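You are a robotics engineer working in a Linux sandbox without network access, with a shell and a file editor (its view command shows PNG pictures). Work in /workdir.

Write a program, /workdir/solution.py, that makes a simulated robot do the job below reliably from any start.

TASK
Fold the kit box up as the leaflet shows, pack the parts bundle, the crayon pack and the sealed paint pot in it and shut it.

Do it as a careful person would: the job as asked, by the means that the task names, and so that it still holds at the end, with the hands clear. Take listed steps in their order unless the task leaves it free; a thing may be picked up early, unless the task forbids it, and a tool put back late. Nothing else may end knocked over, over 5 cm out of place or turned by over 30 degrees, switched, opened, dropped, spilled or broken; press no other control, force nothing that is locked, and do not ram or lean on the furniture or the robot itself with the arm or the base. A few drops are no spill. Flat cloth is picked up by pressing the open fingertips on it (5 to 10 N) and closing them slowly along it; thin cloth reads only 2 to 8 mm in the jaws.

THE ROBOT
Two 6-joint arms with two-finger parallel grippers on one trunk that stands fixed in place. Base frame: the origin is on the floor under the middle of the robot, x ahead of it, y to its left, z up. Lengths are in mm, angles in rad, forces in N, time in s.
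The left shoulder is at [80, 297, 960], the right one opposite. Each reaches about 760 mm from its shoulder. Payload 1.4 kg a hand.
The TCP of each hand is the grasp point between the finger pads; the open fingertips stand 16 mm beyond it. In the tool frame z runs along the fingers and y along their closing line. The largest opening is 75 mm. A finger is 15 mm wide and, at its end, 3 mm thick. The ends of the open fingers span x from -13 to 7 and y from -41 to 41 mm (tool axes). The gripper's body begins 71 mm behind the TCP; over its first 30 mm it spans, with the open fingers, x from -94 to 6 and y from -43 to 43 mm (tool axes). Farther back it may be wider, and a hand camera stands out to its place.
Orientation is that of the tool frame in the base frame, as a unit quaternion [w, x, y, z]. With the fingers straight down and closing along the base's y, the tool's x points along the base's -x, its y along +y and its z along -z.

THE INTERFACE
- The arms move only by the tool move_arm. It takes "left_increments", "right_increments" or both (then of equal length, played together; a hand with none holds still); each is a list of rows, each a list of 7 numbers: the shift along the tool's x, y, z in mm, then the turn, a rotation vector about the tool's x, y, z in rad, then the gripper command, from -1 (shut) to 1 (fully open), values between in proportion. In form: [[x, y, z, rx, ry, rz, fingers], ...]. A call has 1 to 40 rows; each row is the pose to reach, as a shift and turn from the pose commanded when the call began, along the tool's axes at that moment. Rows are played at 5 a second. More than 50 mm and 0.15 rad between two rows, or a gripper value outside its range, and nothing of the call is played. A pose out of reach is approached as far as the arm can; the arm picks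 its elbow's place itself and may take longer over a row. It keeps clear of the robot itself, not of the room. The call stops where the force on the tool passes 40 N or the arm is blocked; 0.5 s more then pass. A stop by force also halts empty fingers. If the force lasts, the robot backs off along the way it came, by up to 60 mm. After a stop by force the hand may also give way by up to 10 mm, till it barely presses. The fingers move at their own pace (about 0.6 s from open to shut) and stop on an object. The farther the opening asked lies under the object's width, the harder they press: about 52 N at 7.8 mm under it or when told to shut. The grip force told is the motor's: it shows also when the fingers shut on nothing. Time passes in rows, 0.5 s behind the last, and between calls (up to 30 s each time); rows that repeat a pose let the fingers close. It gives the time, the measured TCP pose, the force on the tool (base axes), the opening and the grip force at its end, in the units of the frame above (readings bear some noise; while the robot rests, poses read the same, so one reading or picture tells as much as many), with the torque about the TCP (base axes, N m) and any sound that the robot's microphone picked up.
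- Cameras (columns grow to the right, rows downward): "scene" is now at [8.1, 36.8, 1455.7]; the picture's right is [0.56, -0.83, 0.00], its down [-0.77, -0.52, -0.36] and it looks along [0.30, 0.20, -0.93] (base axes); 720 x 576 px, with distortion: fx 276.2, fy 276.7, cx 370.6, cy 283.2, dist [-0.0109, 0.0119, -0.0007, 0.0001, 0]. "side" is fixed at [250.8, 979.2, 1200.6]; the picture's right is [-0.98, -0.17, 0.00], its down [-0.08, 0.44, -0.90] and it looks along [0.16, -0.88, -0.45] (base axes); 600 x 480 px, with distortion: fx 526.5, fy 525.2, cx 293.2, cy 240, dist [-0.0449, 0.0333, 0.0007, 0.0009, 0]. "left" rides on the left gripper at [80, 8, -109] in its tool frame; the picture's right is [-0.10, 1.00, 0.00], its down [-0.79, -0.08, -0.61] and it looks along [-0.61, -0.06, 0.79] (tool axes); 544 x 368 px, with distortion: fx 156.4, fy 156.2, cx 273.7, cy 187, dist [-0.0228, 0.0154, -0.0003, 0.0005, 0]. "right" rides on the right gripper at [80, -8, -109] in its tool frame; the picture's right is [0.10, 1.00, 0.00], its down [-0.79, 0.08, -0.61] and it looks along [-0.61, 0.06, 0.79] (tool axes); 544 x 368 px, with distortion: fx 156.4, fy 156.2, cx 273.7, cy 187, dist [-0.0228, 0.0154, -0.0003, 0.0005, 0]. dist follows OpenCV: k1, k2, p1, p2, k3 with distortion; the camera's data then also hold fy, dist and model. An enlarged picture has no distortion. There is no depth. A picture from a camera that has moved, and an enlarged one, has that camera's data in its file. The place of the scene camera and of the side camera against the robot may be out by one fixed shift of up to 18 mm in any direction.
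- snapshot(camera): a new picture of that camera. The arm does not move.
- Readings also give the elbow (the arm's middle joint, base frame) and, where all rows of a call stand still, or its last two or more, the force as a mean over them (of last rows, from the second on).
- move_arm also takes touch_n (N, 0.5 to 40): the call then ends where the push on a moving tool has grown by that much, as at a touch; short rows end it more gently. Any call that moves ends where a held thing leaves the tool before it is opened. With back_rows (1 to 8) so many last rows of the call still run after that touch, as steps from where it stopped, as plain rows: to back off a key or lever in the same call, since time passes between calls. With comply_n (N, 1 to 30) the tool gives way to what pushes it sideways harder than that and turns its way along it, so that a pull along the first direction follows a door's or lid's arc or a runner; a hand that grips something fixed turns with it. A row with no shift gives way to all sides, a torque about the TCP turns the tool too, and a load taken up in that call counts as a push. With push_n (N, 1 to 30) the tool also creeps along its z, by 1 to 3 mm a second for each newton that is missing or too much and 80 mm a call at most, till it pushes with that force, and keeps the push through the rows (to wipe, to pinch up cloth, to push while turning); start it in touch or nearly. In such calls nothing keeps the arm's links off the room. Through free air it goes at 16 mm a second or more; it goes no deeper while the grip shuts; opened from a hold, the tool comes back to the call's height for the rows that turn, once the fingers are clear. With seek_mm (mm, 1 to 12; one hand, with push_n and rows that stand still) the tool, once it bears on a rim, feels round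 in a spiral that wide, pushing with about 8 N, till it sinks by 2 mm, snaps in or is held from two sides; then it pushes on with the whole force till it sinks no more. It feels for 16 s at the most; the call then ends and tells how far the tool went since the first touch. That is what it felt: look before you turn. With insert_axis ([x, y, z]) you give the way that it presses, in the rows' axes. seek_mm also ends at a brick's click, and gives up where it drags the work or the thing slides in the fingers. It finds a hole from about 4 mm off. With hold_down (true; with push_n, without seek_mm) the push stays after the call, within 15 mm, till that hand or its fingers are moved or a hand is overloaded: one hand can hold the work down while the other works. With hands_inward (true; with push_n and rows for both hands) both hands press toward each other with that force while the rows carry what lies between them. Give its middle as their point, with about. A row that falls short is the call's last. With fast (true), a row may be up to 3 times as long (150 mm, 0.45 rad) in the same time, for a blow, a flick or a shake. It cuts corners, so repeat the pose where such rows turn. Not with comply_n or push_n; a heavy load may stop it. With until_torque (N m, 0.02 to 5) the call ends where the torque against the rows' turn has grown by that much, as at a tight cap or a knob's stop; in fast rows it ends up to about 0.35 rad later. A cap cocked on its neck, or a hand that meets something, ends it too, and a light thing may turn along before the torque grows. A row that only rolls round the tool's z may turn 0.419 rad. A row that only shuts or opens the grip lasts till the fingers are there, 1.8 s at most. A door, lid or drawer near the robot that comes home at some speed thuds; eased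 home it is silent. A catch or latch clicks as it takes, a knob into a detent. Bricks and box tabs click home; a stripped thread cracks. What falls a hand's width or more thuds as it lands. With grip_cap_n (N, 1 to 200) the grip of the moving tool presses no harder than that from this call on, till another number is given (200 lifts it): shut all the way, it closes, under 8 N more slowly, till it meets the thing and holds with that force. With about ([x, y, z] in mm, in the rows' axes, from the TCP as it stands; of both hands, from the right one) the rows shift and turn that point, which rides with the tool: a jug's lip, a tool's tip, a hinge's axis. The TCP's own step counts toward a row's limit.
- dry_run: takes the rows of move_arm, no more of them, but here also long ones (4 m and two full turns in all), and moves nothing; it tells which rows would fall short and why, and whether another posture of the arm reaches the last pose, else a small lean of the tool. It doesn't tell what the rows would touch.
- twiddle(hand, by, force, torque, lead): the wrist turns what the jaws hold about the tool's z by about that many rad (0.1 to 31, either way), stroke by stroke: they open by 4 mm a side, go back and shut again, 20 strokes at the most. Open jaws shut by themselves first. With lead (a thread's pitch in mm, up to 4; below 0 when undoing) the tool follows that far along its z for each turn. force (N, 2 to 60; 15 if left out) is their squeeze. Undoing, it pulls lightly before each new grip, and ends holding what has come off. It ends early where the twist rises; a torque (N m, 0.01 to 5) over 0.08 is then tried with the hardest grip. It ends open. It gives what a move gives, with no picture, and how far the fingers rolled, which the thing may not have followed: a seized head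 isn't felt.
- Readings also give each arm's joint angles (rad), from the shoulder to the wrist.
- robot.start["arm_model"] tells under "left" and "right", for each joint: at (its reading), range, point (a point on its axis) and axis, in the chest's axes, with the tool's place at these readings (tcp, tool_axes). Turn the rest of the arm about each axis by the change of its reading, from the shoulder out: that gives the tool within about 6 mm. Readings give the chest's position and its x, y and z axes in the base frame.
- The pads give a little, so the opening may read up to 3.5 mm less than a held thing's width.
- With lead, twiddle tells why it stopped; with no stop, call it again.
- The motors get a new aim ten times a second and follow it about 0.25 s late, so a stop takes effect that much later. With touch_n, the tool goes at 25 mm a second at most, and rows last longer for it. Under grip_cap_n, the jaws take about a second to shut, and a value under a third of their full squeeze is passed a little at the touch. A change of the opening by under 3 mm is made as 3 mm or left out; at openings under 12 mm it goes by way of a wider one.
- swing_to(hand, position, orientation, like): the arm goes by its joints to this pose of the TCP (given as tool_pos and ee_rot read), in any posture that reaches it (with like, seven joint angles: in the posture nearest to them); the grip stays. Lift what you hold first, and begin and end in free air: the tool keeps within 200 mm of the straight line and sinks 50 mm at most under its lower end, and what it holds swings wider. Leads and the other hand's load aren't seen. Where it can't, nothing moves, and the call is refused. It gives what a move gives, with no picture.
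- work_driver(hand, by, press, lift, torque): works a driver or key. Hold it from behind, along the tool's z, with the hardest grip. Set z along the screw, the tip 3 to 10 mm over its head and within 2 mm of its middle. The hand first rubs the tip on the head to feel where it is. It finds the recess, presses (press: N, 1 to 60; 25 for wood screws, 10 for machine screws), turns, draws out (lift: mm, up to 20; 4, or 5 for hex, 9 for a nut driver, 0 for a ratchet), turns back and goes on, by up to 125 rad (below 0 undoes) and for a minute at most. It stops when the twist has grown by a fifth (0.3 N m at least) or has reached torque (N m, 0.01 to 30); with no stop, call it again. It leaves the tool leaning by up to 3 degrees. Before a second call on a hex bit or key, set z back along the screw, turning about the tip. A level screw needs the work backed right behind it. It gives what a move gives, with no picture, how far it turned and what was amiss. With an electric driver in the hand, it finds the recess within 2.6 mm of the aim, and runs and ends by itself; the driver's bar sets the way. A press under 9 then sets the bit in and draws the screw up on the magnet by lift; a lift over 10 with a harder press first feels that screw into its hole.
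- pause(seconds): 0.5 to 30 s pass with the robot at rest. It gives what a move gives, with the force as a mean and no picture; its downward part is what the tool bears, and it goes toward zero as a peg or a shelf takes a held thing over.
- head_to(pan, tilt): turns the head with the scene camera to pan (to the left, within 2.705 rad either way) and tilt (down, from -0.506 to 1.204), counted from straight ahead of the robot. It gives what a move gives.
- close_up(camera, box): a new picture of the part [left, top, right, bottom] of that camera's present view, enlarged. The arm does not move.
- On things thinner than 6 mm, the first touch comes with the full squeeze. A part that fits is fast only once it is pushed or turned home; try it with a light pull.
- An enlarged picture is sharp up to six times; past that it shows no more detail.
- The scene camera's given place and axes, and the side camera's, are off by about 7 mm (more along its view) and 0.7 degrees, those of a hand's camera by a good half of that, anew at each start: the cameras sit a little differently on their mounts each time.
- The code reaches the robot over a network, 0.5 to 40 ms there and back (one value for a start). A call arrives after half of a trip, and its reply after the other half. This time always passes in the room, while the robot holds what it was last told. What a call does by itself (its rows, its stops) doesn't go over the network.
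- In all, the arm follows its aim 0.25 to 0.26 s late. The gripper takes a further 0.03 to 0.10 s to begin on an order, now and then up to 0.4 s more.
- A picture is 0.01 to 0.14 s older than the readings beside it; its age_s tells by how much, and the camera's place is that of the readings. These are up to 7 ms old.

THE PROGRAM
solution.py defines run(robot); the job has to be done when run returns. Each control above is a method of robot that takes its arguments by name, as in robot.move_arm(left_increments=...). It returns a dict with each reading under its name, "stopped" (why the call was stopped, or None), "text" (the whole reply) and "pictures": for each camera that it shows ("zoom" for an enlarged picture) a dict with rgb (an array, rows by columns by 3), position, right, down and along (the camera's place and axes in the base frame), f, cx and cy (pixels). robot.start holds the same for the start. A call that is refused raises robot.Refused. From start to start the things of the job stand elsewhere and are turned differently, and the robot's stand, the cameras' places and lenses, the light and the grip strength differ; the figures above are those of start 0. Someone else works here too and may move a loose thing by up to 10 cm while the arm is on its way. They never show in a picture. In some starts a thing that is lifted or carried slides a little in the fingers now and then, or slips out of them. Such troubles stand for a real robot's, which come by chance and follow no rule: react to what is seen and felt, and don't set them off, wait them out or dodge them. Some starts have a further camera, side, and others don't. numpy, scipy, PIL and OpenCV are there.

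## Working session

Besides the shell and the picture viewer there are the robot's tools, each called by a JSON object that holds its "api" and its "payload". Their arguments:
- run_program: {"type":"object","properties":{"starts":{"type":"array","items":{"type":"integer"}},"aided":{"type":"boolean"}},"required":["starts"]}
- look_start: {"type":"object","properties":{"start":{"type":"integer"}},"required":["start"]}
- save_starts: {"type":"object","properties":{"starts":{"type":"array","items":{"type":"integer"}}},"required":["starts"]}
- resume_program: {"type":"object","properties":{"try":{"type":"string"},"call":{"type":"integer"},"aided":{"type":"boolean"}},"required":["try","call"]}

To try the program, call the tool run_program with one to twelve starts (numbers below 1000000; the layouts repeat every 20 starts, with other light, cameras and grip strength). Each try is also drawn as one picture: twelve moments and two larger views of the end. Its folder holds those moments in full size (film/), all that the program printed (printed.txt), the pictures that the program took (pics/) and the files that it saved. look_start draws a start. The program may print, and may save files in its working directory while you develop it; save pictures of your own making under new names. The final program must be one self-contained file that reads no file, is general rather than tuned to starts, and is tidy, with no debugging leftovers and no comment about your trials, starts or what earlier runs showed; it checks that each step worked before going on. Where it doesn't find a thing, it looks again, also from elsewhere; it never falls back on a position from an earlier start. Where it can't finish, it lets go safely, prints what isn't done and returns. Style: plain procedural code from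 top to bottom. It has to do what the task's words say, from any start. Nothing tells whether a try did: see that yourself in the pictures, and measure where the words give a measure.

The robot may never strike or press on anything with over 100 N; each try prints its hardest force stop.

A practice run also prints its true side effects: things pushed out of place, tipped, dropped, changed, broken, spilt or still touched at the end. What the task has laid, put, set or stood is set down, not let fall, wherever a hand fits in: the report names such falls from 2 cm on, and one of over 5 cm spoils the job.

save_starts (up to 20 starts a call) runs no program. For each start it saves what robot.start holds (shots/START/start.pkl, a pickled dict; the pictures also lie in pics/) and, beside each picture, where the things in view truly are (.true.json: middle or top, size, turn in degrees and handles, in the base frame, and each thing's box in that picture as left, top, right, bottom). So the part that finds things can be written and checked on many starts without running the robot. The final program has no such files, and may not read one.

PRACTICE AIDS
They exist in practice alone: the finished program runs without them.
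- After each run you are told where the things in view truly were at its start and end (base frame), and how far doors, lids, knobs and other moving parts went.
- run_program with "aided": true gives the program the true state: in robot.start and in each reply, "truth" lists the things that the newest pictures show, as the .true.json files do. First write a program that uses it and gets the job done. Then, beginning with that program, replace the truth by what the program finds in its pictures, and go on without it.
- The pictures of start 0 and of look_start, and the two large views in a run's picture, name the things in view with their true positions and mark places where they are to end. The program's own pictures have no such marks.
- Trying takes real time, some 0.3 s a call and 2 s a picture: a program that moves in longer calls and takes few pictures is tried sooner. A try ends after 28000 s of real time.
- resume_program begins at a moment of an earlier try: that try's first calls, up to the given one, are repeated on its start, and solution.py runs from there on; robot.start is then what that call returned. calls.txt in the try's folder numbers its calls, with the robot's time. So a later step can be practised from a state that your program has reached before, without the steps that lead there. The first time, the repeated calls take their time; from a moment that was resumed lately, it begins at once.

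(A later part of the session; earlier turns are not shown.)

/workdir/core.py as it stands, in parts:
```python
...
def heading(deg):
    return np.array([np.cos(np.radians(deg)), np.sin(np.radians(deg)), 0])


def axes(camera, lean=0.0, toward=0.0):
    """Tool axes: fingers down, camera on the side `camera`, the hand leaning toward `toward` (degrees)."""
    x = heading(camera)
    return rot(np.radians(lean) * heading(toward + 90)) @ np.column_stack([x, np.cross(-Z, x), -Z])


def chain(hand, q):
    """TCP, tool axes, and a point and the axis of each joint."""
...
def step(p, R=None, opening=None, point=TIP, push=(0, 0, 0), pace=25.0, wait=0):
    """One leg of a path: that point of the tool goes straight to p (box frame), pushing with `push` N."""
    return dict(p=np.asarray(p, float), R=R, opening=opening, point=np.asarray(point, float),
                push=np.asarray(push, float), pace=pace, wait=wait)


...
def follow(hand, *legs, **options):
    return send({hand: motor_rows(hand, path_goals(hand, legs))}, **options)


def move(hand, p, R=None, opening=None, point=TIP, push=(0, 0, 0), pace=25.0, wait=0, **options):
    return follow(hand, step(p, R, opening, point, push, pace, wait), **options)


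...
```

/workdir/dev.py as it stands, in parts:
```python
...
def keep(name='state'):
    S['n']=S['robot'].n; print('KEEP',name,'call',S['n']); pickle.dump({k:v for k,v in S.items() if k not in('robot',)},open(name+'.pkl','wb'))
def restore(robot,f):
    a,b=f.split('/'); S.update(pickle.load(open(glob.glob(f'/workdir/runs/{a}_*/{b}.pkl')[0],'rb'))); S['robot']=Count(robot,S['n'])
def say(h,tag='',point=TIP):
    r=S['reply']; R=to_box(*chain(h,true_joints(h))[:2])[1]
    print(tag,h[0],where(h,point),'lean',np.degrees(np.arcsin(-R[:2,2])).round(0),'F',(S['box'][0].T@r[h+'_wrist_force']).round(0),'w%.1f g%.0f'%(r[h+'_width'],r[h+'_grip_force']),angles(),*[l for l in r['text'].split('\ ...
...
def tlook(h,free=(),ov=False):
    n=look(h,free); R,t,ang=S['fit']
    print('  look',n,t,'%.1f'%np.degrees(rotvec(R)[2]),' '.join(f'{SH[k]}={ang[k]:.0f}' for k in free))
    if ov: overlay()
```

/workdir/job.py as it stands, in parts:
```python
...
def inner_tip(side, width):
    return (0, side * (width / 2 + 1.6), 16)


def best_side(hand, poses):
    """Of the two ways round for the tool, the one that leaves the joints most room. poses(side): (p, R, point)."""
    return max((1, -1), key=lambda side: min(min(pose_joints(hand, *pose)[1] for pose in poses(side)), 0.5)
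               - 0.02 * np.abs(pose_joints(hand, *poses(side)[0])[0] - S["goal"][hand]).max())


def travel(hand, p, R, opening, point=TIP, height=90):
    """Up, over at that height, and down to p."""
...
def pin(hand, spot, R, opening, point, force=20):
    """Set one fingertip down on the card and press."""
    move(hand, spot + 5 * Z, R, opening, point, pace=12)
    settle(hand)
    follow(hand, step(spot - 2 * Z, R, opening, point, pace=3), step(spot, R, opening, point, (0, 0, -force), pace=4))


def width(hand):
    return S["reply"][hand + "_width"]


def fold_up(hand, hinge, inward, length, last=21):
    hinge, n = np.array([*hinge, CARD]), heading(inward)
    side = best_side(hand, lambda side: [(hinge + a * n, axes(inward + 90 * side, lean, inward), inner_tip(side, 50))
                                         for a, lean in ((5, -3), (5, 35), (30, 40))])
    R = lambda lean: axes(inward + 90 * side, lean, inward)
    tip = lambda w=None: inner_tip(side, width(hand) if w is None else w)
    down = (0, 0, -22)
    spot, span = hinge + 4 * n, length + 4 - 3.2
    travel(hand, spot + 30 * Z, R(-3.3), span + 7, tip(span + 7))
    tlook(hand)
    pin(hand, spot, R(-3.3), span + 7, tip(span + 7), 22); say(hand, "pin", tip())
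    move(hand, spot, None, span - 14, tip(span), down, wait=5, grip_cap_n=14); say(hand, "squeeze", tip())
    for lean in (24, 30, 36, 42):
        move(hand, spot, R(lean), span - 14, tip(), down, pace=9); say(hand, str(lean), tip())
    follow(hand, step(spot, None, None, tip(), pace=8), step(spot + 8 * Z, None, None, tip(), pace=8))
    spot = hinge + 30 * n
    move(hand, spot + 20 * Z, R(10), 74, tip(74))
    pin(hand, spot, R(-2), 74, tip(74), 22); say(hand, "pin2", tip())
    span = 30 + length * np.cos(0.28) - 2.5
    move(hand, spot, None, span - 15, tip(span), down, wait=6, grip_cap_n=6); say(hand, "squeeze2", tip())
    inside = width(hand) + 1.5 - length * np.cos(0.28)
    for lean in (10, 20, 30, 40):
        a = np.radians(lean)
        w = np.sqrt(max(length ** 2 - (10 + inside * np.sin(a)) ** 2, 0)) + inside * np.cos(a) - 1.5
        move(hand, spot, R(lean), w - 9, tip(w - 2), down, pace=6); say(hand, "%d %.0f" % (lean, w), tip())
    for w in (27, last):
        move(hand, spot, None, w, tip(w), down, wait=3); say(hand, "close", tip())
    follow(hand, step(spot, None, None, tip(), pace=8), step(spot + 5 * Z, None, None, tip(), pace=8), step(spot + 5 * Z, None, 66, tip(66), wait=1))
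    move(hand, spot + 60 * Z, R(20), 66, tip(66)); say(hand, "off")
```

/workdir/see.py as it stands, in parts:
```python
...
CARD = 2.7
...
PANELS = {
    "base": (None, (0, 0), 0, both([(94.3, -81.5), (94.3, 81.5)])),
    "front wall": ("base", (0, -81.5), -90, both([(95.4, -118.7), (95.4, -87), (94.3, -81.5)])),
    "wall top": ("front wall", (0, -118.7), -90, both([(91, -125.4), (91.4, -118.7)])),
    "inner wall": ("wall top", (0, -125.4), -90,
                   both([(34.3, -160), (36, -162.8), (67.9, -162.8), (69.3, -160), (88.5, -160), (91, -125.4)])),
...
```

{"api": "resume_program", "payload": {"try": "019_start18", "call": 89, "aided": true}}

```text
start 18: the program ran to its end; ended at 168 s after 14 calls; force stops 0; side effects: kit box is still touched; kit box left side is still touched; picture: runs/024_start18/film.png
truly, at the start (base frame, mm): kit box middle [376.0, 122.0, 741.0], turned 35.0 degrees; parts bundle middle [658.0, -39.0, 755.0], turned -37.0 degrees; kit box inside top [375.0, 123.0, 743.0], turned 35.0 degrees; crayon pack middle [610.0, -103.0, 755.0], turned -37.0 degrees; sealed paint pot middle [563.0, -168.0, 759.0], turned -37.0 degrees; kit box left side middle [284.0, 57.0, 741.0], turned to 0.0 degrees (shut 90.0, open 0.0); kit box left front ear middle [342.0, -25.0, 741.0], turned to 0.0 degrees (shut 90.0, open 0.0); kit box back wall middle [319.0, 204.0, 741.0], turned to -0.0 degrees (shut 90.0, open 0.0); kit box left back ear middle [227.0, 139.0, 741.0], turned to 0.0 degrees (shut 90.0, open 0.0); kit box front wall middle [434.0, 40.0, 741.0], turned to -0.0 degrees (shut 90.0, open 0.0); kit box wall top middle [446.0, 22.0, 741.0], turned to 0.0 degrees (shut 90.0, open 0.0); kit box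 right side middle [468.0, 187.0, 741.0], turned to 0.0 degrees (shut 90.0, open 0.0); kit box inner wall middle [459.0, 4.0, 741.0], turned to 0.0 degrees (shut 90.0, open 0.0); kit box lid middle [264.0, 282.0, 741.0], turned to 0.0 degrees (shut 90.0, open 0.0); kit box right back ear middle [411.0, 268.0, 741.0], turned to 0.0 degrees (shut 90.0, open 0.0); kit box left lid wing middle [178.0, 225.0, 741.0], turned to 0.0 degrees (shut 90.0, open 0.0)
truly, at the end (base frame, mm): kit box middle [394.0, 137.0, 741.0], turned 35.0 degrees; parts bundle middle [658.0, -39.0, 755.0], turned -37.0 degrees; kit box inside top [393.0, 138.0, 743.0], turned 35.0 degrees; crayon pack middle [610.0, -103.0, 755.0], turned -37.0 degrees; sealed paint pot middle [563.0, -168.0, 759.0], turned -37.0 degrees; kit box left side middle [326.0, 90.0, 756.0], turned to 129.0 degrees (shut 90.0, open 0.0); kit box left back ear middle [269.0, 171.0, 756.0], turned to -1.3 degrees (shut 90.0, open 0.0); kit box left front ear middle [383.0, 7.0, 756.0], turned to -1.3 degrees (shut 90.0, open 0.0); kit box back wall middle [337.0, 219.0, 741.0], turned to 0.0 degrees (shut 90.0, open 0.0); kit box front wall middle [451.0, 54.0, 742.0], turned to 0.5 degrees (shut 90.0, open 0.0); kit box wall top middle [463.0, 36.0, 742.0], turned to -0.0 degrees (shut 90.0, open 0.0); kit box inner wall middle [476.0, 19.0, 742.0], turned to -0.0 degrees (shut 90.0, open 0.0); kit box right side middle [487.0, 201.0, 742.0], turned to 1.3 degrees (shut 90.0, open 0.0); kit box left lid wing middle [196.0, 241.0, 742.0], turned to 0.1 degrees (shut 90.0, open 0.0); kit box lid middle [283.0, 297.0, 742.0], turned to -0.0 degrees (shut 90.0, open 0.0); kit box right back ear middle [430.0, 282.0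, 742.0], turned to 0.4 degrees (shut 90.0, open 0.0)
truly, parts that move: kit box left side turns from 90 (shut) to 0 (open) degrees: 0 at the start, 0 to 137.6 on the way, 129 at the end; kit box left front ear turns from 90 (shut) to 0 (open) degrees: 0 at the start, -7 to 0 on the way, -1.3 at the end; kit box back wall turns from 90 (shut) to 0 (open) degrees: -0 at the start, -0 to 0.8 on the way, 0 at the end; kit box left back ear turns from 90 (shut) to 0 (open) degrees: 0 at the start, -6.9 to 0 on the way, -1.3 at the end; kit box front wall turns from 90 (shut) to 0 (open) degrees: -0 at the start, -0 to 0.6 on the way, 0.5 at the end; kit box wall top turns from 90 (shut) to 0 (open) degrees: 0 at the start, 0 to 0 on the way, -0 at the end; kit box right side turns from 90 (shut) to 0 (open) degrees: 0 at the start, 0 to 3.2 on the way, 1.3 at the end; kit box inner wall turns from 90 (shut) to 0 (open) degrees: 0 at the start, 0 to 0 on the way, -0 at the end
44 [ 3.2 -1.6  6.1] [-19.4 -32.   26.3] [-77.5  -0.8   3.8] 131.3 0
40 [ 5.3 -4.3  6.8] [39.9  7.4 -2.2] [-77.7  -0.5   4.2] 127.6 0
30 [ 4.6 -3.6  5.9] [32.3 16.4  3.2] [-77.4  -1.2   5.3] 118.8 0
20 [ 3.  -4.2  4.9] [ 68.6  11.8 -10.1] [-78.   -0.8   5.8] 108.2 0
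10 [ 2.2 -5.1  5.5] [70.9  9.  -3.3] [-79.5  -0.4   7.1] 98.9 0
0 [ 2.2 -3.9  7.1] [65.8  9.2 -4.9] [-80.9   0.7   7.4] 89.2 0
-10 [ 1.5 -3.7  5.6] [58.7 13.8 -2.9] [-81.8   0.9   8.1] 80.0 0
-20 [-1.1  1.6 11.9] [-10.    9.8 -14.9] [-83.4   0.9   8. ] 69.8 0
-10 [-0.8  0.6  4.5] [ 23.3 -15.6  11.8] [-82.7   0.6   7.9] 78.8 0
0 [-1.5  4.4  8.9] [-18.1 -15.5   0.9] [-82.1   0.7   6.7] 89.4 0
10 [-1.8  4.2  8.8] [-10.5 -14.7  -2.9] [-82.4   0.9   6.1] 99.7 0
20 [-2.3  2.8  8.6] [ 19.1 -16.   -3.5] [-81.9   1.4   5. ] 109.3 0
30 [-2.5  5.8  8. ] [-31.3 -16.2   3.6] [-81.5   0.9   4.6] 119.8 0
40 [-3.   4.8  9.3] [-26.5 -35.6   2.8] [-81.4   1.1   3.9] 129.0 0
```

```bash
cd /workdir
python3 - <<'E'
s=open('job.py').read()
s=s[:s.index("def fold_up")]+'''def fold_up(hand, hinge, inward, length, last=21):
    hinge, n = np.array([*hinge, CARD]), heading(inward)
    side = best_side(hand, lambda side: [(hinge + a * n, axes(inward + 90 * side, lean, inward), inner_tip(side, 50))
                                         for a, lean in ((5, -3), (5, 35), (30, 40))])
    R = lambda lean: axes(inward + 90 * side, lean, inward)
    tip = lambda w=None: inner_tip(side, width(hand) if w is None else w)
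    down = (0, 0, -29)
    spot, span = hinge + 5 * n, length + 5 - 3.2
    travel(hand, spot + 30 * Z, R(-3.3), span + 7, tip(span + 7))
    tlook(hand)
    pin(hand, spot, R(-3.3), span + 7, tip(span + 7), 29); say(hand, "pin", tip())
    move(hand, spot, None, span - 9, tip(span), down, wait=5, grip_cap_n=20); say(hand, "squeeze", tip())
    for lean in (24, 30, 36):
        move(hand, spot, R(lean), span - 9, tip(), down, pace=12); say(hand, str(lean), tip())
    follow(hand, step(spot, None, None, tip(), pace=10), step(spot + 14 * Z, None, None, tip(), pace=8)); say(hand, "up", tip())
    spot = hinge + 30 * n
    move(hand, spot + 20 * Z, R(10), 74, tip(74))
    pin(hand, spot, R(-2), 74, tip(74), 29); say(hand, "pin2", tip()); keep('pin2')
    span = 30 + length * np.cos(0.17) - 2.5
    move(hand, spot, None, last, tip(span), down, wait=8, grip_cap_n=4); say(hand, "squeeze2", tip())
    inside = width(hand) + 1.5 - length * np.cos(0.17)
    for lean in (10, 20, 30, 40, 45):
        a = np.radians(lean)
        w = np.sqrt(max(length ** 2 - (6 + inside * np.sin(a)) ** 2, 0)) + inside * np.cos(a) - 1.5
        move(hand, spot, R(lean), last, tip(min(w, width(hand))), down, pace=6); say(hand, "%d %.0f" % (lean, w), tip())
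    for w in (27, last):
        move(hand, spot, None, last, tip(min(w, width(hand))), down, wait=3); say(hand, "close", tip())
    follow(hand, step(spot, None, None, tip(), pace=8), step(spot + 8 * Z, None, None, tip(), pace=8), step(spot + 8 * Z, None, 66, tip(66), wait=1))
    move(hand, spot + 60 * Z, R(20), 66, tip(66)); say(hand, "off")
'''
open('job.py','w').write(s)
E
```

```text
(no output)
```

{"api": "resume_program", "payload": {"try": "022_start18", "call": 24, "aided": true}}

```text
start 18: the program ran to its end; ended at 79 s after 16 calls; force stops 0; side effects: kit box is still touched; picture: runs/025_start18/film.png
truly, at the start (base frame, mm): kit box middle [376.0, 122.0, 741.0], turned 35.0 degrees; parts bundle middle [658.0, -39.0, 755.0], turned -37.0 degrees; kit box inside top [375.0, 123.0, 743.0], turned 35.0 degrees; crayon pack middle [610.0, -103.0, 755.0], turned -37.0 degrees; sealed paint pot middle [563.0, -168.0, 759.0], turned -37.0 degrees; kit box left side middle [284.0, 57.0, 741.0], turned to 0.0 degrees (shut 90.0, open 0.0); kit box left front ear middle [342.0, -25.0, 741.0], turned to 0.0 degrees (shut 90.0, open 0.0); kit box back wall middle [319.0, 204.0, 741.0], turned to -0.0 degrees (shut 90.0, open 0.0); kit box left back ear middle [227.0, 139.0, 741.0], turned to 0.0 degrees (shut 90.0, open 0.0); kit box front wall middle [434.0, 40.0, 741.0], turned to -0.0 degrees (shut 90.0, open 0.0); kit box wall top middle [446.0, 22.0, 741.0], turned to 0.0 degrees (shut 90.0, open 0.0); kit box right side middle [468.0, 187.0, 741.0], turned to 0.0 degrees (shut 90.0, open 0.0); kit box inner wall middle [459.0, 4.0, 741.0], turned to 0.0 degrees (shut 90.0, open 0.0); kit box lid middle [264.0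, 282.0, 741.0], turned to 0.0 degrees (shut 90.0, open 0.0); kit box right back ear middle [411.0, 268.0, 741.0], turned to 0.0 degrees (shut 90.0, open 0.0); kit box left lid wing middle [178.0, 225.0, 741.0], turned to 0.0 degrees (shut 90.0, open 0.0)
truly, at the end (base frame, mm): kit box middle [376.0, 122.0, 741.0], turned 35.0 degrees; parts bundle middle [658.0, -39.0, 755.0], turned -37.0 degrees; kit box inside top [375.0, 123.0, 743.0], turned 35.0 degrees; crayon pack middle [610.0, -103.0, 755.0], turned -37.0 degrees; sealed paint pot middle [563.0, -168.0, 759.0], turned -37.0 degrees; kit box left side middle [284.0, 57.0, 742.0], turned to 0.0 degrees (shut 90.0, open 0.0); kit box left back ear middle [227.0, 139.0, 742.0], turned to 0.0 degrees (shut 90.0, open 0.0); kit box back wall middle [319.0, 204.0, 741.0], turned to 0.0 degrees (shut 90.0, open 0.0); kit box left front ear middle [342.0, -25.0, 742.0], turned to 0.0 degrees (shut 90.0, open 0.0); kit box front wall middle [434.0, 40.0, 742.0], turned to 0.0 degrees (shut 90.0, open 0.0); kit box wall top middle [446.0, 22.0, 742.0], turned to -0.0 degrees (shut 90.0, open 0.0); kit box inner wall middle [459.0, 4.0, 742.0], turned to -0.0 degrees (shut 90.0, open 0.0); kit box right side middle [468.0, 187.0, 742.0], turned to 0.0 degrees (shut 90.0, open 0.0); kit box right back ear middle [411.0, 268.0, 742.0], turned to 0.0 degrees (shut 90.0, open 0.0); kit box left lid wing middle [178.0, 225.0, 741.0], turned to 0.0 degrees (shut 90.0, open 0.0); kit box lid middle [264.0, 282.0, 742.0], turned to -0.0 degrees (shut 90.0, open 0.0)
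truly, parts that move: kit box left side turns from 90 (shut) to 0 (open) degrees: 0 at the start, 0 to 0 on the way, 0 at the end; kit box left front ear turns from 90 (shut) to 0 (open) degrees: 0 at the start, 0 to 0 on the way, 0 at the end; kit box back wall turns from 90 (shut) to 0 (open) degrees: -0 at the start, -0 to -0 on the way, 0 at the end; kit box left back ear turns from 90 (shut) to 0 (open) degrees: 0 at the start, 0 to 0 on the way, 0 at the end; kit box front wall turns from 90 (shut) to 0 (open) degrees: -0 at the start, -0 to -0 on the way, 0 at the end; kit box wall top turns from 90 (shut) to 0 (open) degrees: 0 at the start, 0 to 0 on the way, -0 at the end; kit box right side turns from 90 (shut) to 0 (open) degrees: 0 at the start, 0 to 0 on the way, 0 at the end; kit box inner wall turns from 90 (shut) to 0 (open) degrees: 0 at the start, 0 to 0 on the way, -0 at the end
44 [-0.2  2.5  1.2] [ 2.4  7.  -6.1] [ -0.8  26.3 119.3] 0.0 0
40 [0.7 3.  1.1] [-3.1  4.2 -6. ] [ -1.5  25.3 120. ] 0.0 0
30 [ 1.7  4.4 -0.1] [ -8.8   3.1 -10.3] [ -6.2  20.9 121.3] 0.0 0
20 [2.1 4.1 0.2] [-4.2  3.6 -8.5] [ -9.2  18.2 121.3] 0.0 0
10 [3.1 4.3 1. ] [-7.9  7.9 -6.9] [-11.4  15.9 119.9] 0.0 0
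0 [2.5 3.4 0.1] [-4.   7.7 -2.6] [-14.9  12.6 120. ] 0.0 0
-10 [2.3 4.8 1.7] [-8.5  8.6 -3.7] [-16.4   8.7 118.4] 0.0 0
   ! None ['left hand out of reach, approached as far as the arm can: row 3 (row 3: joint 4 at its end (1 is at the shoulder); short by 4.0 mm and 0.035 rad)']
-20 [-3.6 -4.6 -1.9] [ 6.6 -8.2  4.8] [-13.9   9.3 113.1] 0.0 0
-10 [-1.1  3.3  9.4] [-13.  -10.6   6. ] [-80.4   3.2   4.8] 0.0 0
0 [-0.4  4.2  9.3] [-13.1 -11.8   1.9] [-80.2   3.    4. ] 0.0 0
10 [-1.8  4.2  7.3] [ -7.1 -12.9   2.1] [-80.5   2.6   3.7] 0.0 0
20 [-0.3  4.5  8.2] [-11.3 -11.5   3.4] [-81.6   3.6   3.2] 0.0 0
30 [-2.5  3.3  7.5] [ -9.1 -16.1   4.5] [-81.3   2.9   3.3] 0.0 0
40 [-2.2  4.4  6.7] [ -9.6 -17.6   3.4] [-82.2   3.8   2.6] 0.0 0
```

```bash
cd /workdir && cat > solution.py <<'E'
import sys; sys.path.insert(0,'/workdir')
from job import *
def run(robot):
    restore(robot,'022/cal')
    fold_up('left',(-94,0),0,37.2); S['angle']['left side']=78; tlook('left',['left side'],1); keep('ls')
E
```

```text
(no output)
```

{"api": "resume_program", "payload": {"try": "022_start18", "call": 24, "aided": true}}

```text
start 18: the program ran to its end; ended at 81 s after 29 calls; force stops 0; side effects: none; picture: runs/026_start18/film.png
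truly, at the start (base frame, mm): kit box middle [376.0, 122.0, 741.0], turned 35.0 degrees; parts bundle middle [658.0, -39.0, 755.0], turned -37.0 degrees; kit box inside top [375.0, 123.0, 743.0], turned 35.0 degrees; crayon pack middle [610.0, -103.0, 755.0], turned -37.0 degrees; sealed paint pot middle [563.0, -168.0, 759.0], turned -37.0 degrees; kit box left side middle [284.0, 57.0, 741.0], turned to 0.0 degrees (shut 90.0, open 0.0); kit box left front ear middle [342.0, -25.0, 741.0], turned to 0.0 degrees (shut 90.0, open 0.0); kit box back wall middle [319.0, 204.0, 741.0], turned to -0.0 degrees (shut 90.0, open 0.0); kit box left back ear middle [227.0, 139.0, 741.0], turned to 0.0 degrees (shut 90.0, open 0.0); kit box front wall middle [434.0, 40.0, 741.0], turned to -0.0 degrees (shut 90.0, open 0.0); kit box wall top middle [446.0, 22.0, 741.0], turned to 0.0 degrees (shut 90.0, open 0.0); kit box right side middle [468.0, 187.0, 741.0], turned to 0.0 degrees (shut 90.0, open 0.0); kit box inner wall middle [459.0, 4.0, 741.0], turned to 0.0 degrees (shut 90.0, open 0.0); kit box lid middle [264.0, 282.0, 741.0], turned to 0.0 degrees (shut 90.0, open 0.0); kit box right back ear middle [411.0, 268.0, 741.0], turned to 0.0 degrees (shut 90.0, open 0.0); kit box left lid wing middle [178.0, 225.0, 741.0], turned to 0.0 degrees (shut 90.0, open 0.0)
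truly, at the end (base frame, mm): kit box middle [386.0, 131.0, 742.0], turned 36.0 degrees; parts bundle middle [658.0, -39.0, 755.0], turned -37.0 degrees; kit box inside top [385.0, 132.0, 743.0], turned 36.0 degrees; crayon pack middle [610.0, -103.0, 755.0], turned -37.0 degrees; sealed paint pot middle [563.0, -168.0, 759.0], turned -37.0 degrees; kit box left side middle [298.0, 66.0, 752.0], turned to 35.0 degrees (shut 90.0, open 0.0); kit box left back ear middle [240.0, 147.0, 752.0], turned to 0.1 degrees (shut 90.0, open 0.0); kit box left front ear middle [357.0, -15.0, 752.0], turned to 0.0 degrees (shut 90.0, open 0.0); kit box front wall middle [445.0, 50.0, 742.0], turned to 0.7 degrees (shut 90.0, open 0.0); kit box back wall middle [327.0, 212.0, 742.0], turned to -0.0 degrees (shut 90.0, open 0.0); kit box wall top middle [458.0, 32.0, 742.0], turned to -0.0 degrees (shut 90.0, open 0.0); kit box inner wall middle [471.0, 15.0, 742.0], turned to -0.0 degrees (shut 90.0, open 0.0); kit box left lid wing middle [186.0, 230.0, 742.0], turned to 0.0 degrees (shut 90.0, open 0.0); kit box right side middle [477.0, 197.0, 742.0], turned to 0.0 degrees (shut 90.0, open 0.0); kit box lid middle [271.0, 288.0, 742.0], turned to 0.0 degrees (shut 90.0, open 0.0); kit box right back ear middle [418.0, 277.0, 742.0], turned to 0.0 degrees (shut 90.0, open 0.0)
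truly, parts that move: kit box left side turns from 90 (shut) to 0 (open) degrees: 0 at the start, 0 to 65.5 on the way, 35 at the end; kit box left front ear turns from 90 (shut) to 0 (open) degrees: 0 at the start, 0 to 0 on the way, 0 at the end; kit box back wall turns from 90 (shut) to 0 (open) degrees: -0 at the start, -0 to 0.4 on the way, -0 at the end; kit box left back ear turns from 90 (shut) to 0 (open) degrees: 0 at the start, 0 to 0.1 on the way, 0.1 at the end; kit box front wall turns from 90 (shut) to 0 (open) degrees: -0 at the start, -0 to 0.8 on the way, 0.7 at the end; kit box wall top turns from 90 (shut) to 0 (open) degrees: 0 at the start, 0 to 0 on the way, -0 at the end; kit box right side turns from 90 (shut) to 0 (open) degrees: 0 at the start, 0 to 0 on the way, 0 at the end; kit box inner wall turns from 90 (shut) to 0 (open) degrees: 0 at the start, 0 to 0 on the way, -0 at the end
  look 100 [-0.7 -3.   1.3] -0.1 
pin l [-91.9  -3.9   2.1] lean [-3.  1.] F [ 1. -2. 24.] w46.0 g0  box [376.0, 122.0, 741.0] 35.0 t0
squeeze l [-90.7  -3.9   2.6] lean [-3.  1.] F [-1. -2. 24.] w39.5 g17  box [376.0, 121.0, 741.0] 35.0 t0
24 l [-92.6  -2.9   0.5] lean [24.  0.] F [-2. -2. 27.] w33.8 g17 LS=28
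30 l [-94.1  -2.4   0.5] lean [30. -0.] F [-5.  2. 29.] w31.9 g13 LS=34
36 l [-93.2  -1.8   0.1] lean [36. -0.] F [-4.  3. 29.] w31.9 g13 LS=40
up l [-91.7  -4.1  17.4] lean [37.  1.] F [-1. -2. -4.] w30.0 g0 LS=15 box [376.0, 122.0, 741.0] 35.0 t0
pin2 l [-66.2   1.3   1.6] lean [-1.  0.] F [ 0.  1. 26.] w74.5 g0 LS=15
KEEP pin2 call 42
squeeze2 l [-66.6   1.4   1.8] lean [-1. -0.] F [-1.  2. 25.] w63.1 g4 LS=16 box [375.0, 121.0, 741.0] 35.0 t0
10 62 l [-69.6   1.6   0.7] lean [11. -1.] F [-3.  3. 31.] w56.6 g13 LS=37
20 59 l [-73.7   2.4   0.2] lean [21. -1.] F [-3.  2. 27.] w46.7 g4 LS=50 box [377.0, 123.0, 741.0] 35.0 t0
30 54 l [-76.6   2.7  -0.7] lean [31. -1.] F [-5.  4. 26.] w39.1 g5 LS=58 FW=1 box [380.0, 125.0, 741.0] 35.0 t0
40 48 l [-77.4   2.3  -1.6] lean [42. -1.] F [-8.  6. 29.] w35.3 g4 LS=63 FW=1 box [383.0, 127.0, 741.0] 36.0 t0
45 45 l [-80.2   2.7  -1. ] lean [48. -1.] F [-7.  2. 26.] w32.3 g5 LS=65 FW=1 box [383.0, 128.0, 741.0] 36.0 t0
close l [-80.4   3.3  -1.3] lean [48. -1.] F [-9.  4. 28.] w32.3 g6 LS=65 FW=1
close l [-80.4   3.5  -1.9] lean [48. -2.] F [-9.  2. 28.] w32.3 g6 LS=66 FW=1
off l [-97.6   1.7  74. ] lean [20. -0.] F [ 2. -4. -3.] w65.7 g0 LS=35 FW=1 box [386.0, 131.0, 742.0] 36.0 t0
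  look 81 [12.   3.1  1.1] 1.1 LS=34
KEEP ls call 53
```

```bash
cd /workdir && cat > solution.py <<'E'
import sys; sys.path.insert(0,'/workdir')
from job import *
def run(robot):
    restore(robot,'026/pin2')
    hand='left'; side=1; inward=0; length=37.2; spot=np.array([-64,0,T]); down=(0,0,-14); last=21
    if chain(hand,S['goal'][hand])[1][:,1]@S['box'][0][:,0]<0: side=-1
    R = lambda lean: axes(inward + 90 * side, lean, inward)
    tip = lambda w=None: inner_tip(side, width(hand) if w is None else w)
    move(hand, spot, None, 50, tip(63), down, wait=6, grip_cap_n=5); say(hand, "squeeze2", tip())
    w0=width(hand)
    legs=[step(spot,R(lean),w0-d,tip(w0-d),down,pace=40) for lean,d in ((5,2.5),(12,2.5),(19,5.6),(26,9),(33,13.5),(40,19))]
    follow(hand,*legs[:3],grip_cap_n=200); say(hand,'19',tip())
    follow(hand,*legs[3:]); say(hand,'40',tip())
    for w in (36,28, last):
        move(hand, spot, None, w, tip(w), down, wait=1); say(hand, "close", tip())
    follow(hand, step(spot, None, None, tip(), pace=8), step(spot + 8 * Z, None, None, tip(), pace=8), step(spot + 8 * Z, None, 66, tip(66), wait=1))
    move(hand, spot + 60 * Z, R(20), 66, tip(66)); say(hand, "off")
E
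```

```text
(no output)
```

{"api": "resume_program", "payload": {"try": "026_start18", "call": 42, "aided": true}}

```text
start 18: the program ran to its end; ended at 74 s after 8 calls; force stops 0; side effects: none; picture: runs/027_start18/film.png
truly, at the start (base frame, mm): kit box middle [376.0, 122.0, 741.0], turned 35.0 degrees; parts bundle middle [658.0, -39.0, 755.0], turned -37.0 degrees; kit box inside top [375.0, 123.0, 743.0], turned 35.0 degrees; crayon pack middle [610.0, -103.0, 755.0], turned -37.0 degrees; sealed paint pot middle [563.0, -168.0, 759.0], turned -37.0 degrees; kit box left side middle [284.0, 57.0, 741.0], turned to 0.0 degrees (shut 90.0, open 0.0); kit box left front ear middle [342.0, -25.0, 741.0], turned to 0.0 degrees (shut 90.0, open 0.0); kit box back wall middle [319.0, 204.0, 741.0], turned to -0.0 degrees (shut 90.0, open 0.0); kit box left back ear middle [227.0, 139.0, 741.0], turned to 0.0 degrees (shut 90.0, open 0.0); kit box front wall middle [434.0, 40.0, 741.0], turned to -0.0 degrees (shut 90.0, open 0.0); kit box wall top middle [446.0, 22.0, 741.0], turned to 0.0 degrees (shut 90.0, open 0.0); kit box right side middle [468.0, 187.0, 741.0], turned to 0.0 degrees (shut 90.0, open 0.0); kit box inner wall middle [459.0, 4.0, 741.0], turned to 0.0 degrees (shut 90.0, open 0.0); kit box lid middle [264.0, 282.0, 741.0], turned to 0.0 degrees (shut 90.0, open 0.0); kit box right back ear middle [411.0, 268.0, 741.0], turned to 0.0 degrees (shut 90.0, open 0.0); kit box left lid wing middle [178.0, 225.0, 741.0], turned to 0.0 degrees (shut 90.0, open 0.0)
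truly, at the end (base frame, mm): kit box middle [375.0, 121.0, 742.0], turned 35.0 degrees; parts bundle middle [658.0, -39.0, 755.0], turned -37.0 degrees; kit box inside top [375.0, 122.0, 743.0], turned 35.0 degrees; crayon pack middle [610.0, -103.0, 755.0], turned -37.0 degrees; sealed paint pot middle [563.0, -168.0, 759.0], turned -37.0 degrees; kit box left side middle [284.0, 57.0, 747.0], turned to 15.9 degrees (shut 90.0, open 0.0); kit box left back ear middle [227.0, 139.0, 747.0], turned to 0.1 degrees (shut 90.0, open 0.0); kit box left front ear middle [342.0, -26.0, 747.0], turned to 0.0 degrees (shut 90.0, open 0.0); kit box front wall middle [433.0, 39.0, 742.0], turned to 0.1 degrees (shut 90.0, open 0.0); kit box back wall middle [318.0, 203.0, 742.0], turned to -0.0 degrees (shut 90.0, open 0.0); kit box wall top middle [445.0, 21.0, 742.0], turned to -0.0 degrees (shut 90.0, open 0.0); kit box inner wall middle [458.0, 3.0, 742.0], turned to -0.0 degrees (shut 90.0, open 0.0); kit box left lid wing middle [177.0, 224.0, 742.0], turned to 0.0 degrees (shut 90.0, open 0.0); kit box right side middle [468.0, 186.0, 742.0], turned to 0.0 degrees (shut 90.0, open 0.0); kit box lid middle [264.0, 281.0, 741.0], turned to 0.0 degrees (shut 90.0, open 0.0); kit box right back ear middle [411.0, 267.0, 742.0], turned to 0.1 degrees (shut 90.0, open 0.0)
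truly, parts that move: kit box left side turns from 90 (shut) to 0 (open) degrees: 0 at the start, 0 to 39.9 on the way, 15.9 at the end; kit box left front ear turns from 90 (shut) to 0 (open) degrees: 0 at the start, 0 to 0 on the way, 0 at the end; kit box back wall turns from 90 (shut) to 0 (open) degrees: -0 at the start, -0 to 0.2 on the way, -0 at the end; kit box left back ear turns from 90 (shut) to 0 (open) degrees: 0 at the start, 0 to 0.1 on the way, 0.1 at the end; kit box front wall turns from 90 (shut) to 0 (open) degrees: -0 at the start, -0 to 0.1 on the way, 0.1 at the end; kit box wall top turns from 90 (shut) to 0 (open) degrees: 0 at the start, 0 to 0 on the way, -0 at the end; kit box right side turns from 90 (shut) to 0 (open) degrees: 0 at the start, 0 to 0 on the way, 0 at the end; kit box inner wall turns from 90 (shut) to 0 (open) degrees: 0 at the start, 0 to 0 on the way, -0 at the end
squeeze2 l [-66.5   1.2   3.9] lean [-2.  0.] F [-2.  1. 11.] w63.1 g3 LS=15 box [374.0, 121.0, 741.0] 35.0 t0
19 l [-68.4   1.2   2.1] lean [20. -0.] F [-3.  5. 15.] w57.0 g0 LS=16 box [375.0, 121.0, 741.0] 35.0 t0
40 l [-69.1   1.9   1.1] lean [41. -1.] F [-6.  4. 14.] w42.9 g0 LS=16 box [374.0, 120.0, 741.0] 35.0 t0
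close l [-69.4   1.7   1.3] lean [40. -0.] F [-4.  3. 14.] w35.3 g0 LS=16
close l [-69.7   1.7   1.2] lean [40. -1.] F [-5.  4. 14.] w27.4 g0 LS=16
close l [-69.7   1.8   1.4] lean [40. -1.] F [-5.  3. 15.] w20.5 g0 LS=16
off l [-97.2   1.1  72.9] lean [20. -0.] F [ 3. -7. -0.] w65.7 g0 LS=16 box [375.0, 121.0, 742.0] 35.0 t0
```

```bash
cd /workdir && cat > solution.py <<'E'
import sys; sys.path.insert(0,'/workdir')
from job import *
def run(robot):
    restore(robot,'026/pin2')
    hand='left'; side=1; inward=0; length=37.2; spot=np.array([-64,0,T]); down=(0,0,-16); last=21
    if chain(hand,S['goal'][hand])[1][:,1]@S['box'][0][:,0]<0: side=-1
    R = lambda lean: axes(inward + 90 * side, lean, inward)
    tip = lambda w=None: inner_tip(side, width(hand) if w is None else w)
    move(hand, spot, None, 50, tip(63), down, wait=6, grip_cap_n=5); say(hand, "squeeze2", tip())
    w0=width(hand)
    legs=[step(spot,R(lean),w0-d,tip(w0-d),down,pace=40) for lean,d in ((-2,4),(6,7.2),(14,10.5),(22,15),(29,20),(35,25),(40,30))]
    follow(hand,*legs[:4],grip_cap_n=200); say(hand,'22',tip())
    follow(hand,*legs[4:]); say(hand,'40',tip())
    for w in (28, last):
        move(hand, spot, None, w, tip(w), down, wait=1); say(hand, "close", tip())
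    follow(hand, step(spot, None, None, tip(), pace=8), step(spot + 8 * Z, None, None, tip(), pace=8), step(spot + 8 * Z, None, 66, tip(66), wait=1))
    move(hand, spot + 60 * Z, R(20), 66, tip(66)); say(hand, "off")
E
```

```text
(no output)
```

{"api": "resume_program", "payload": {"try": "026_start18", "call": 42, "aided": true}}

```text
start 18: the program ran to its end; ended at 73 s after 7 calls; force stops 0; side effects: none; picture: runs/028_start18/film.png
truly, at the start (base frame, mm): kit box middle [376.0, 122.0, 741.0], turned 35.0 degrees; parts bundle middle [658.0, -39.0, 755.0], turned -37.0 degrees; kit box inside top [375.0, 123.0, 743.0], turned 35.0 degrees; crayon pack middle [610.0, -103.0, 755.0], turned -37.0 degrees; sealed paint pot middle [563.0, -168.0, 759.0], turned -37.0 degrees; kit box left side middle [284.0, 57.0, 741.0], turned to 0.0 degrees (shut 90.0, open 0.0); kit box left front ear middle [342.0, -25.0, 741.0], turned to 0.0 degrees (shut 90.0, open 0.0); kit box back wall middle [319.0, 204.0, 741.0], turned to -0.0 degrees (shut 90.0, open 0.0); kit box left back ear middle [227.0, 139.0, 741.0], turned to 0.0 degrees (shut 90.0, open 0.0); kit box front wall middle [434.0, 40.0, 741.0], turned to -0.0 degrees (shut 90.0, open 0.0); kit box wall top middle [446.0, 22.0, 741.0], turned to 0.0 degrees (shut 90.0, open 0.0); kit box right side middle [468.0, 187.0, 741.0], turned to 0.0 degrees (shut 90.0, open 0.0); kit box inner wall middle [459.0, 4.0, 741.0], turned to 0.0 degrees (shut 90.0, open 0.0); kit box lid middle [264.0, 282.0, 741.0], turned to 0.0 degrees (shut 90.0, open 0.0); kit box right back ear middle [411.0, 268.0, 741.0], turned to 0.0 degrees (shut 90.0, open 0.0); kit box left lid wing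 middle [178.0, 225.0, 741.0], turned to 0.0 degrees (shut 90.0, open 0.0)
truly, at the end (base frame, mm): kit box middle [383.0, 128.0, 742.0], turned 36.0 degrees; parts bundle middle [658.0, -39.0, 755.0], turned -37.0 degrees; kit box inside top [382.0, 129.0, 743.0], turned 36.0 degrees; crayon pack middle [610.0, -103.0, 755.0], turned -37.0 degrees; sealed paint pot middle [563.0, -168.0, 759.0], turned -37.0 degrees; kit box left side middle [293.0, 62.0, 747.0], turned to 15.9 degrees (shut 90.0, open 0.0); kit box left back ear middle [234.0, 143.0, 747.0], turned to 0.1 degrees (shut 90.0, open 0.0); kit box left front ear middle [352.0, -19.0, 747.0], turned to 0.0 degrees (shut 90.0, open 0.0); kit box front wall middle [442.0, 47.0, 742.0], turned to 0.1 degrees (shut 90.0, open 0.0); kit box back wall middle [324.0, 209.0, 742.0], turned to -0.0 degrees (shut 90.0, open 0.0); kit box wall top middle [455.0, 29.0, 742.0], turned to -0.0 degrees (shut 90.0, open 0.0); kit box inner wall middle [468.0, 12.0, 742.0], turned to -0.0 degrees (shut 90.0, open 0.0); kit box left lid wing middle [183.0, 227.0, 742.0], turned to 0.0 degrees (shut 90.0, open 0.0); kit box right side middle [474.0, 194.0, 742.0], turned to 0.0 degrees (shut 90.0, open 0.0); kit box lid middle [268.0, 286.0, 742.0], turned to 0.0 degrees (shut 90.0, open 0.0); kit box right back ear middle [415.0, 274.0, 742.0], turned to 0.1 degrees (shut 90.0, open 0.0)
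truly, parts that move: kit box left side turns from 90 (shut) to 0 (open) degrees: 0 at the start, 0 to 35.4 on the way, 15.9 at the end; kit box left front ear turns from 90 (shut) to 0 (open) degrees: 0 at the start, 0 to 0 on the way, 0 at the end; kit box back wall turns from 90 (shut) to 0 (open) degrees: -0 at the start, -0 to 0.1 on the way, -0 at the end; kit box left back ear turns from 90 (shut) to 0 (open) degrees: 0 at the start, 0 to 0.1 on the way, 0.1 at the end; kit box front wall turns from 90 (shut) to 0 (open) degrees: -0 at the start, -0 to 0.1 on the way, 0.1 at the end; kit box wall top turns from 90 (shut) to 0 (open) degrees: 0 at the start, 0 to 0 on the way, -0 at the end; kit box right side turns from 90 (shut) to 0 (open) degrees: 0 at the start, 0 to 0 on the way, 0 at the end; kit box inner wall turns from 90 (shut) to 0 (open) degrees: 0 at the start, 0 to 0 on the way, -0 at the end
squeeze2 l [-67.6   1.7   3.3] lean [-2.  0.] F [-2.  2. 12.] w61.2 g6 LS=16 box [375.0, 121.0, 741.0] 35.0 t0
22 l [-74.5   0.6   1.8] lean [23. -0.] F [-4.  4. 16.] w46.7 g2 LS=35 box [379.0, 124.0, 741.0] 35.0 t0
40 l [-74.5   1.3   0.7] lean [42. -0.] F [-7.  5. 16.] w30.8 g0 LS=16 box [379.0, 123.0, 741.0] 35.0 t0
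close l [-73.8   0.9   0.8] lean [42. -0.] F [-5.  3. 15.] w26.6 g0 LS=16
close l [-74.3   1.    0.6] lean [41. -1.] F [-6.  3. 15.] w19.8 g0 LS=16
off l [-97.6   1.5  73.6] lean [20. -0.] F [ 2. -0. -0.] w66.5 g0 LS=16 box [383.0, 128.0, 742.0] 36.0 t0
```

```bash
cd /workdir && cat > solution.py <<'E'
import sys; sys.path.insert(0,'/workdir')
from job import *
def run(robot):
    restore(robot,'026/pin2')
    hand='left'; side=1; inward=0; length=37.2; spot=np.array([-64,0,T]); down=(0,0,-26); last=21
    if chain(hand,S['goal'][hand])[1][:,1]@S['box'][0][:,0]<0: side=-1
    R = lambda lean,roll=0: axes(inward + 90 * side+roll, lean, inward+roll)
    tip = lambda w=None: inner_tip(side, width(hand) if w is None else w)
    move(hand, spot, None, 33, tip(63), down, wait=6, grip_cap_n=14); say(hand, "squeeze2", tip())
    for roll in (12,-12,12,-12,0):
        move(hand, spot, R(0,roll), 33, tip(), down, pace=12); say(hand, "roll", tip())
        if width(hand)<36: break
    keep()
E
```

```text
(no output)
```

{"api": "resume_program", "payload": {"try": "026_start18", "call": 42, "aided": true}}

```text
start 18: the program ran to its end; ended at 74 s after 6 calls; force stops 0; side effects: kit box is still touched; kit box left side is still touched; picture: runs/029_start18/film.png
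truly, at the start (base frame, mm): kit box middle [376.0, 122.0, 741.0], turned 35.0 degrees; parts bundle middle [658.0, -39.0, 755.0], turned -37.0 degrees; kit box inside top [375.0, 123.0, 743.0], turned 35.0 degrees; crayon pack middle [610.0, -103.0, 755.0], turned -37.0 degrees; sealed paint pot middle [563.0, -168.0, 759.0], turned -37.0 degrees; kit box left side middle [284.0, 57.0, 741.0], turned to 0.0 degrees (shut 90.0, open 0.0); kit box left front ear middle [342.0, -25.0, 741.0], turned to 0.0 degrees (shut 90.0, open 0.0); kit box back wall middle [319.0, 204.0, 741.0], turned to -0.0 degrees (shut 90.0, open 0.0); kit box left back ear middle [227.0, 139.0, 741.0], turned to 0.0 degrees (shut 90.0, open 0.0); kit box front wall middle [434.0, 40.0, 741.0], turned to -0.0 degrees (shut 90.0, open 0.0); kit box wall top middle [446.0, 22.0, 741.0], turned to 0.0 degrees (shut 90.0, open 0.0); kit box right side middle [468.0, 187.0, 741.0], turned to 0.0 degrees (shut 90.0, open 0.0); kit box inner wall middle [459.0, 4.0, 741.0], turned to 0.0 degrees (shut 90.0, open 0.0); kit box lid middle [264.0, 282.0, 741.0], turned to 0.0 degrees (shut 90.0, open 0.0); kit box right back ear middle [411.0, 268.0, 741.0], turned to 0.0 degrees (shut 90.0, open 0.0); kit box left lid wing middle [178.0, 225.0, 741.0], turned to 0.0 degrees (shut 90.0, open 0.0)
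truly, at the end (base frame, mm): kit box middle [375.0, 121.0, 741.0], turned 35.0 degrees; parts bundle middle [658.0, -39.0, 755.0], turned -37.0 degrees; kit box inside top [374.0, 123.0, 743.0], turned 35.0 degrees; crayon pack middle [610.0, -103.0, 755.0], turned -37.0 degrees; sealed paint pot middle [563.0, -168.0, 759.0], turned -37.0 degrees; kit box left side middle [285.0, 58.0, 751.0], turned to 32.0 degrees (shut 90.0, open 0.0); kit box left back ear middle [228.0, 139.0, 751.0], turned to 0.1 degrees (shut 90.0, open 0.0); kit box left front ear middle [343.0, -24.0, 751.0], turned to 0.0 degrees (shut 90.0, open 0.0); kit box front wall middle [432.0, 40.0, 742.0], turned to 0.1 degrees (shut 90.0, open 0.0); kit box back wall middle [317.0, 203.0, 741.0], turned to 0.2 degrees (shut 90.0, open 0.0); kit box wall top middle [445.0, 22.0, 742.0], turned to -0.0 degrees (shut 90.0, open 0.0); kit box inner wall middle [458.0, 4.0, 742.0], turned to -0.0 degrees (shut 90.0, open 0.0); kit box left lid wing middle [176.0, 223.0, 742.0], turned to 0.0 degrees (shut 90.0, open 0.0); kit box right side middle [467.0, 187.0, 742.0], turned to 0.0 degrees (shut 90.0, open 0.0); kit box lid middle [262.0, 281.0, 742.0], turned to -0.1 degrees (shut 90.0, open 0.0); kit box right back ear middle [409.0, 267.0, 742.0], turned to 0.1 degrees (shut 90.0, open 0.0)
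truly, parts that move: kit box left side turns from 90 (shut) to 0 (open) degrees: 0 at the start, 0 to 32.7 on the way, 32 at the end; kit box left front ear turns from 90 (shut) to 0 (open) degrees: 0 at the start, 0 to 0 on the way, 0 at the end; kit box back wall turns from 90 (shut) to 0 (open) degrees: -0 at the start, -0 to 0.2 on the way, 0.2 at the end; kit box left back ear turns from 90 (shut) to 0 (open) degrees: 0 at the start, 0 to 0.1 on the way, 0.1 at the end; kit box front wall turns from 90 (shut) to 0 (open) degrees: -0 at the start, -0 to 0.1 on the way, 0.1 at the end; kit box wall top turns from 90 (shut) to 0 (open) degrees: 0 at the start, 0 to 0 on the way, -0 at the end; kit box right side turns from 90 (shut) to 0 (open) degrees: 0 at the start, 0 to 0 on the way, 0 at the end; kit box inner wall turns from 90 (shut) to 0 (open) degrees: 0 at the start, 0 to 0 on the way, -0 at the end
squeeze2 l [-66.6   1.4   1.8] lean [-1. -0.] F [-2.  1. 22.] w63.1 g15 LS=16 box [375.0, 121.0, 741.0] 35.0 t0
roll l [-67.3   2.4   1.2] lean [ 0. -1.] F [-1.  3. 26.] w62.3 g13 LS=21
roll l [-71.7   2.4   1.4] lean [2. 0.] F [ 1. -4. 24.] w59.7 g9 LS=27
roll l [-69.3   2.5   1.4] lean [ 1. -1.] F [-1.  3. 25.] w58.9 g12 LS=28
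roll l [-73.5   2.7   1.5] lean [2. 0.] F [-1. -4. 23.] w55.9 g15 LS=33
roll l [-72.7   1.3   1.4] lean [ 2. -1.] F [-0.  1. 28.] w54.3 g15 LS=32
KEEP state call 48
```

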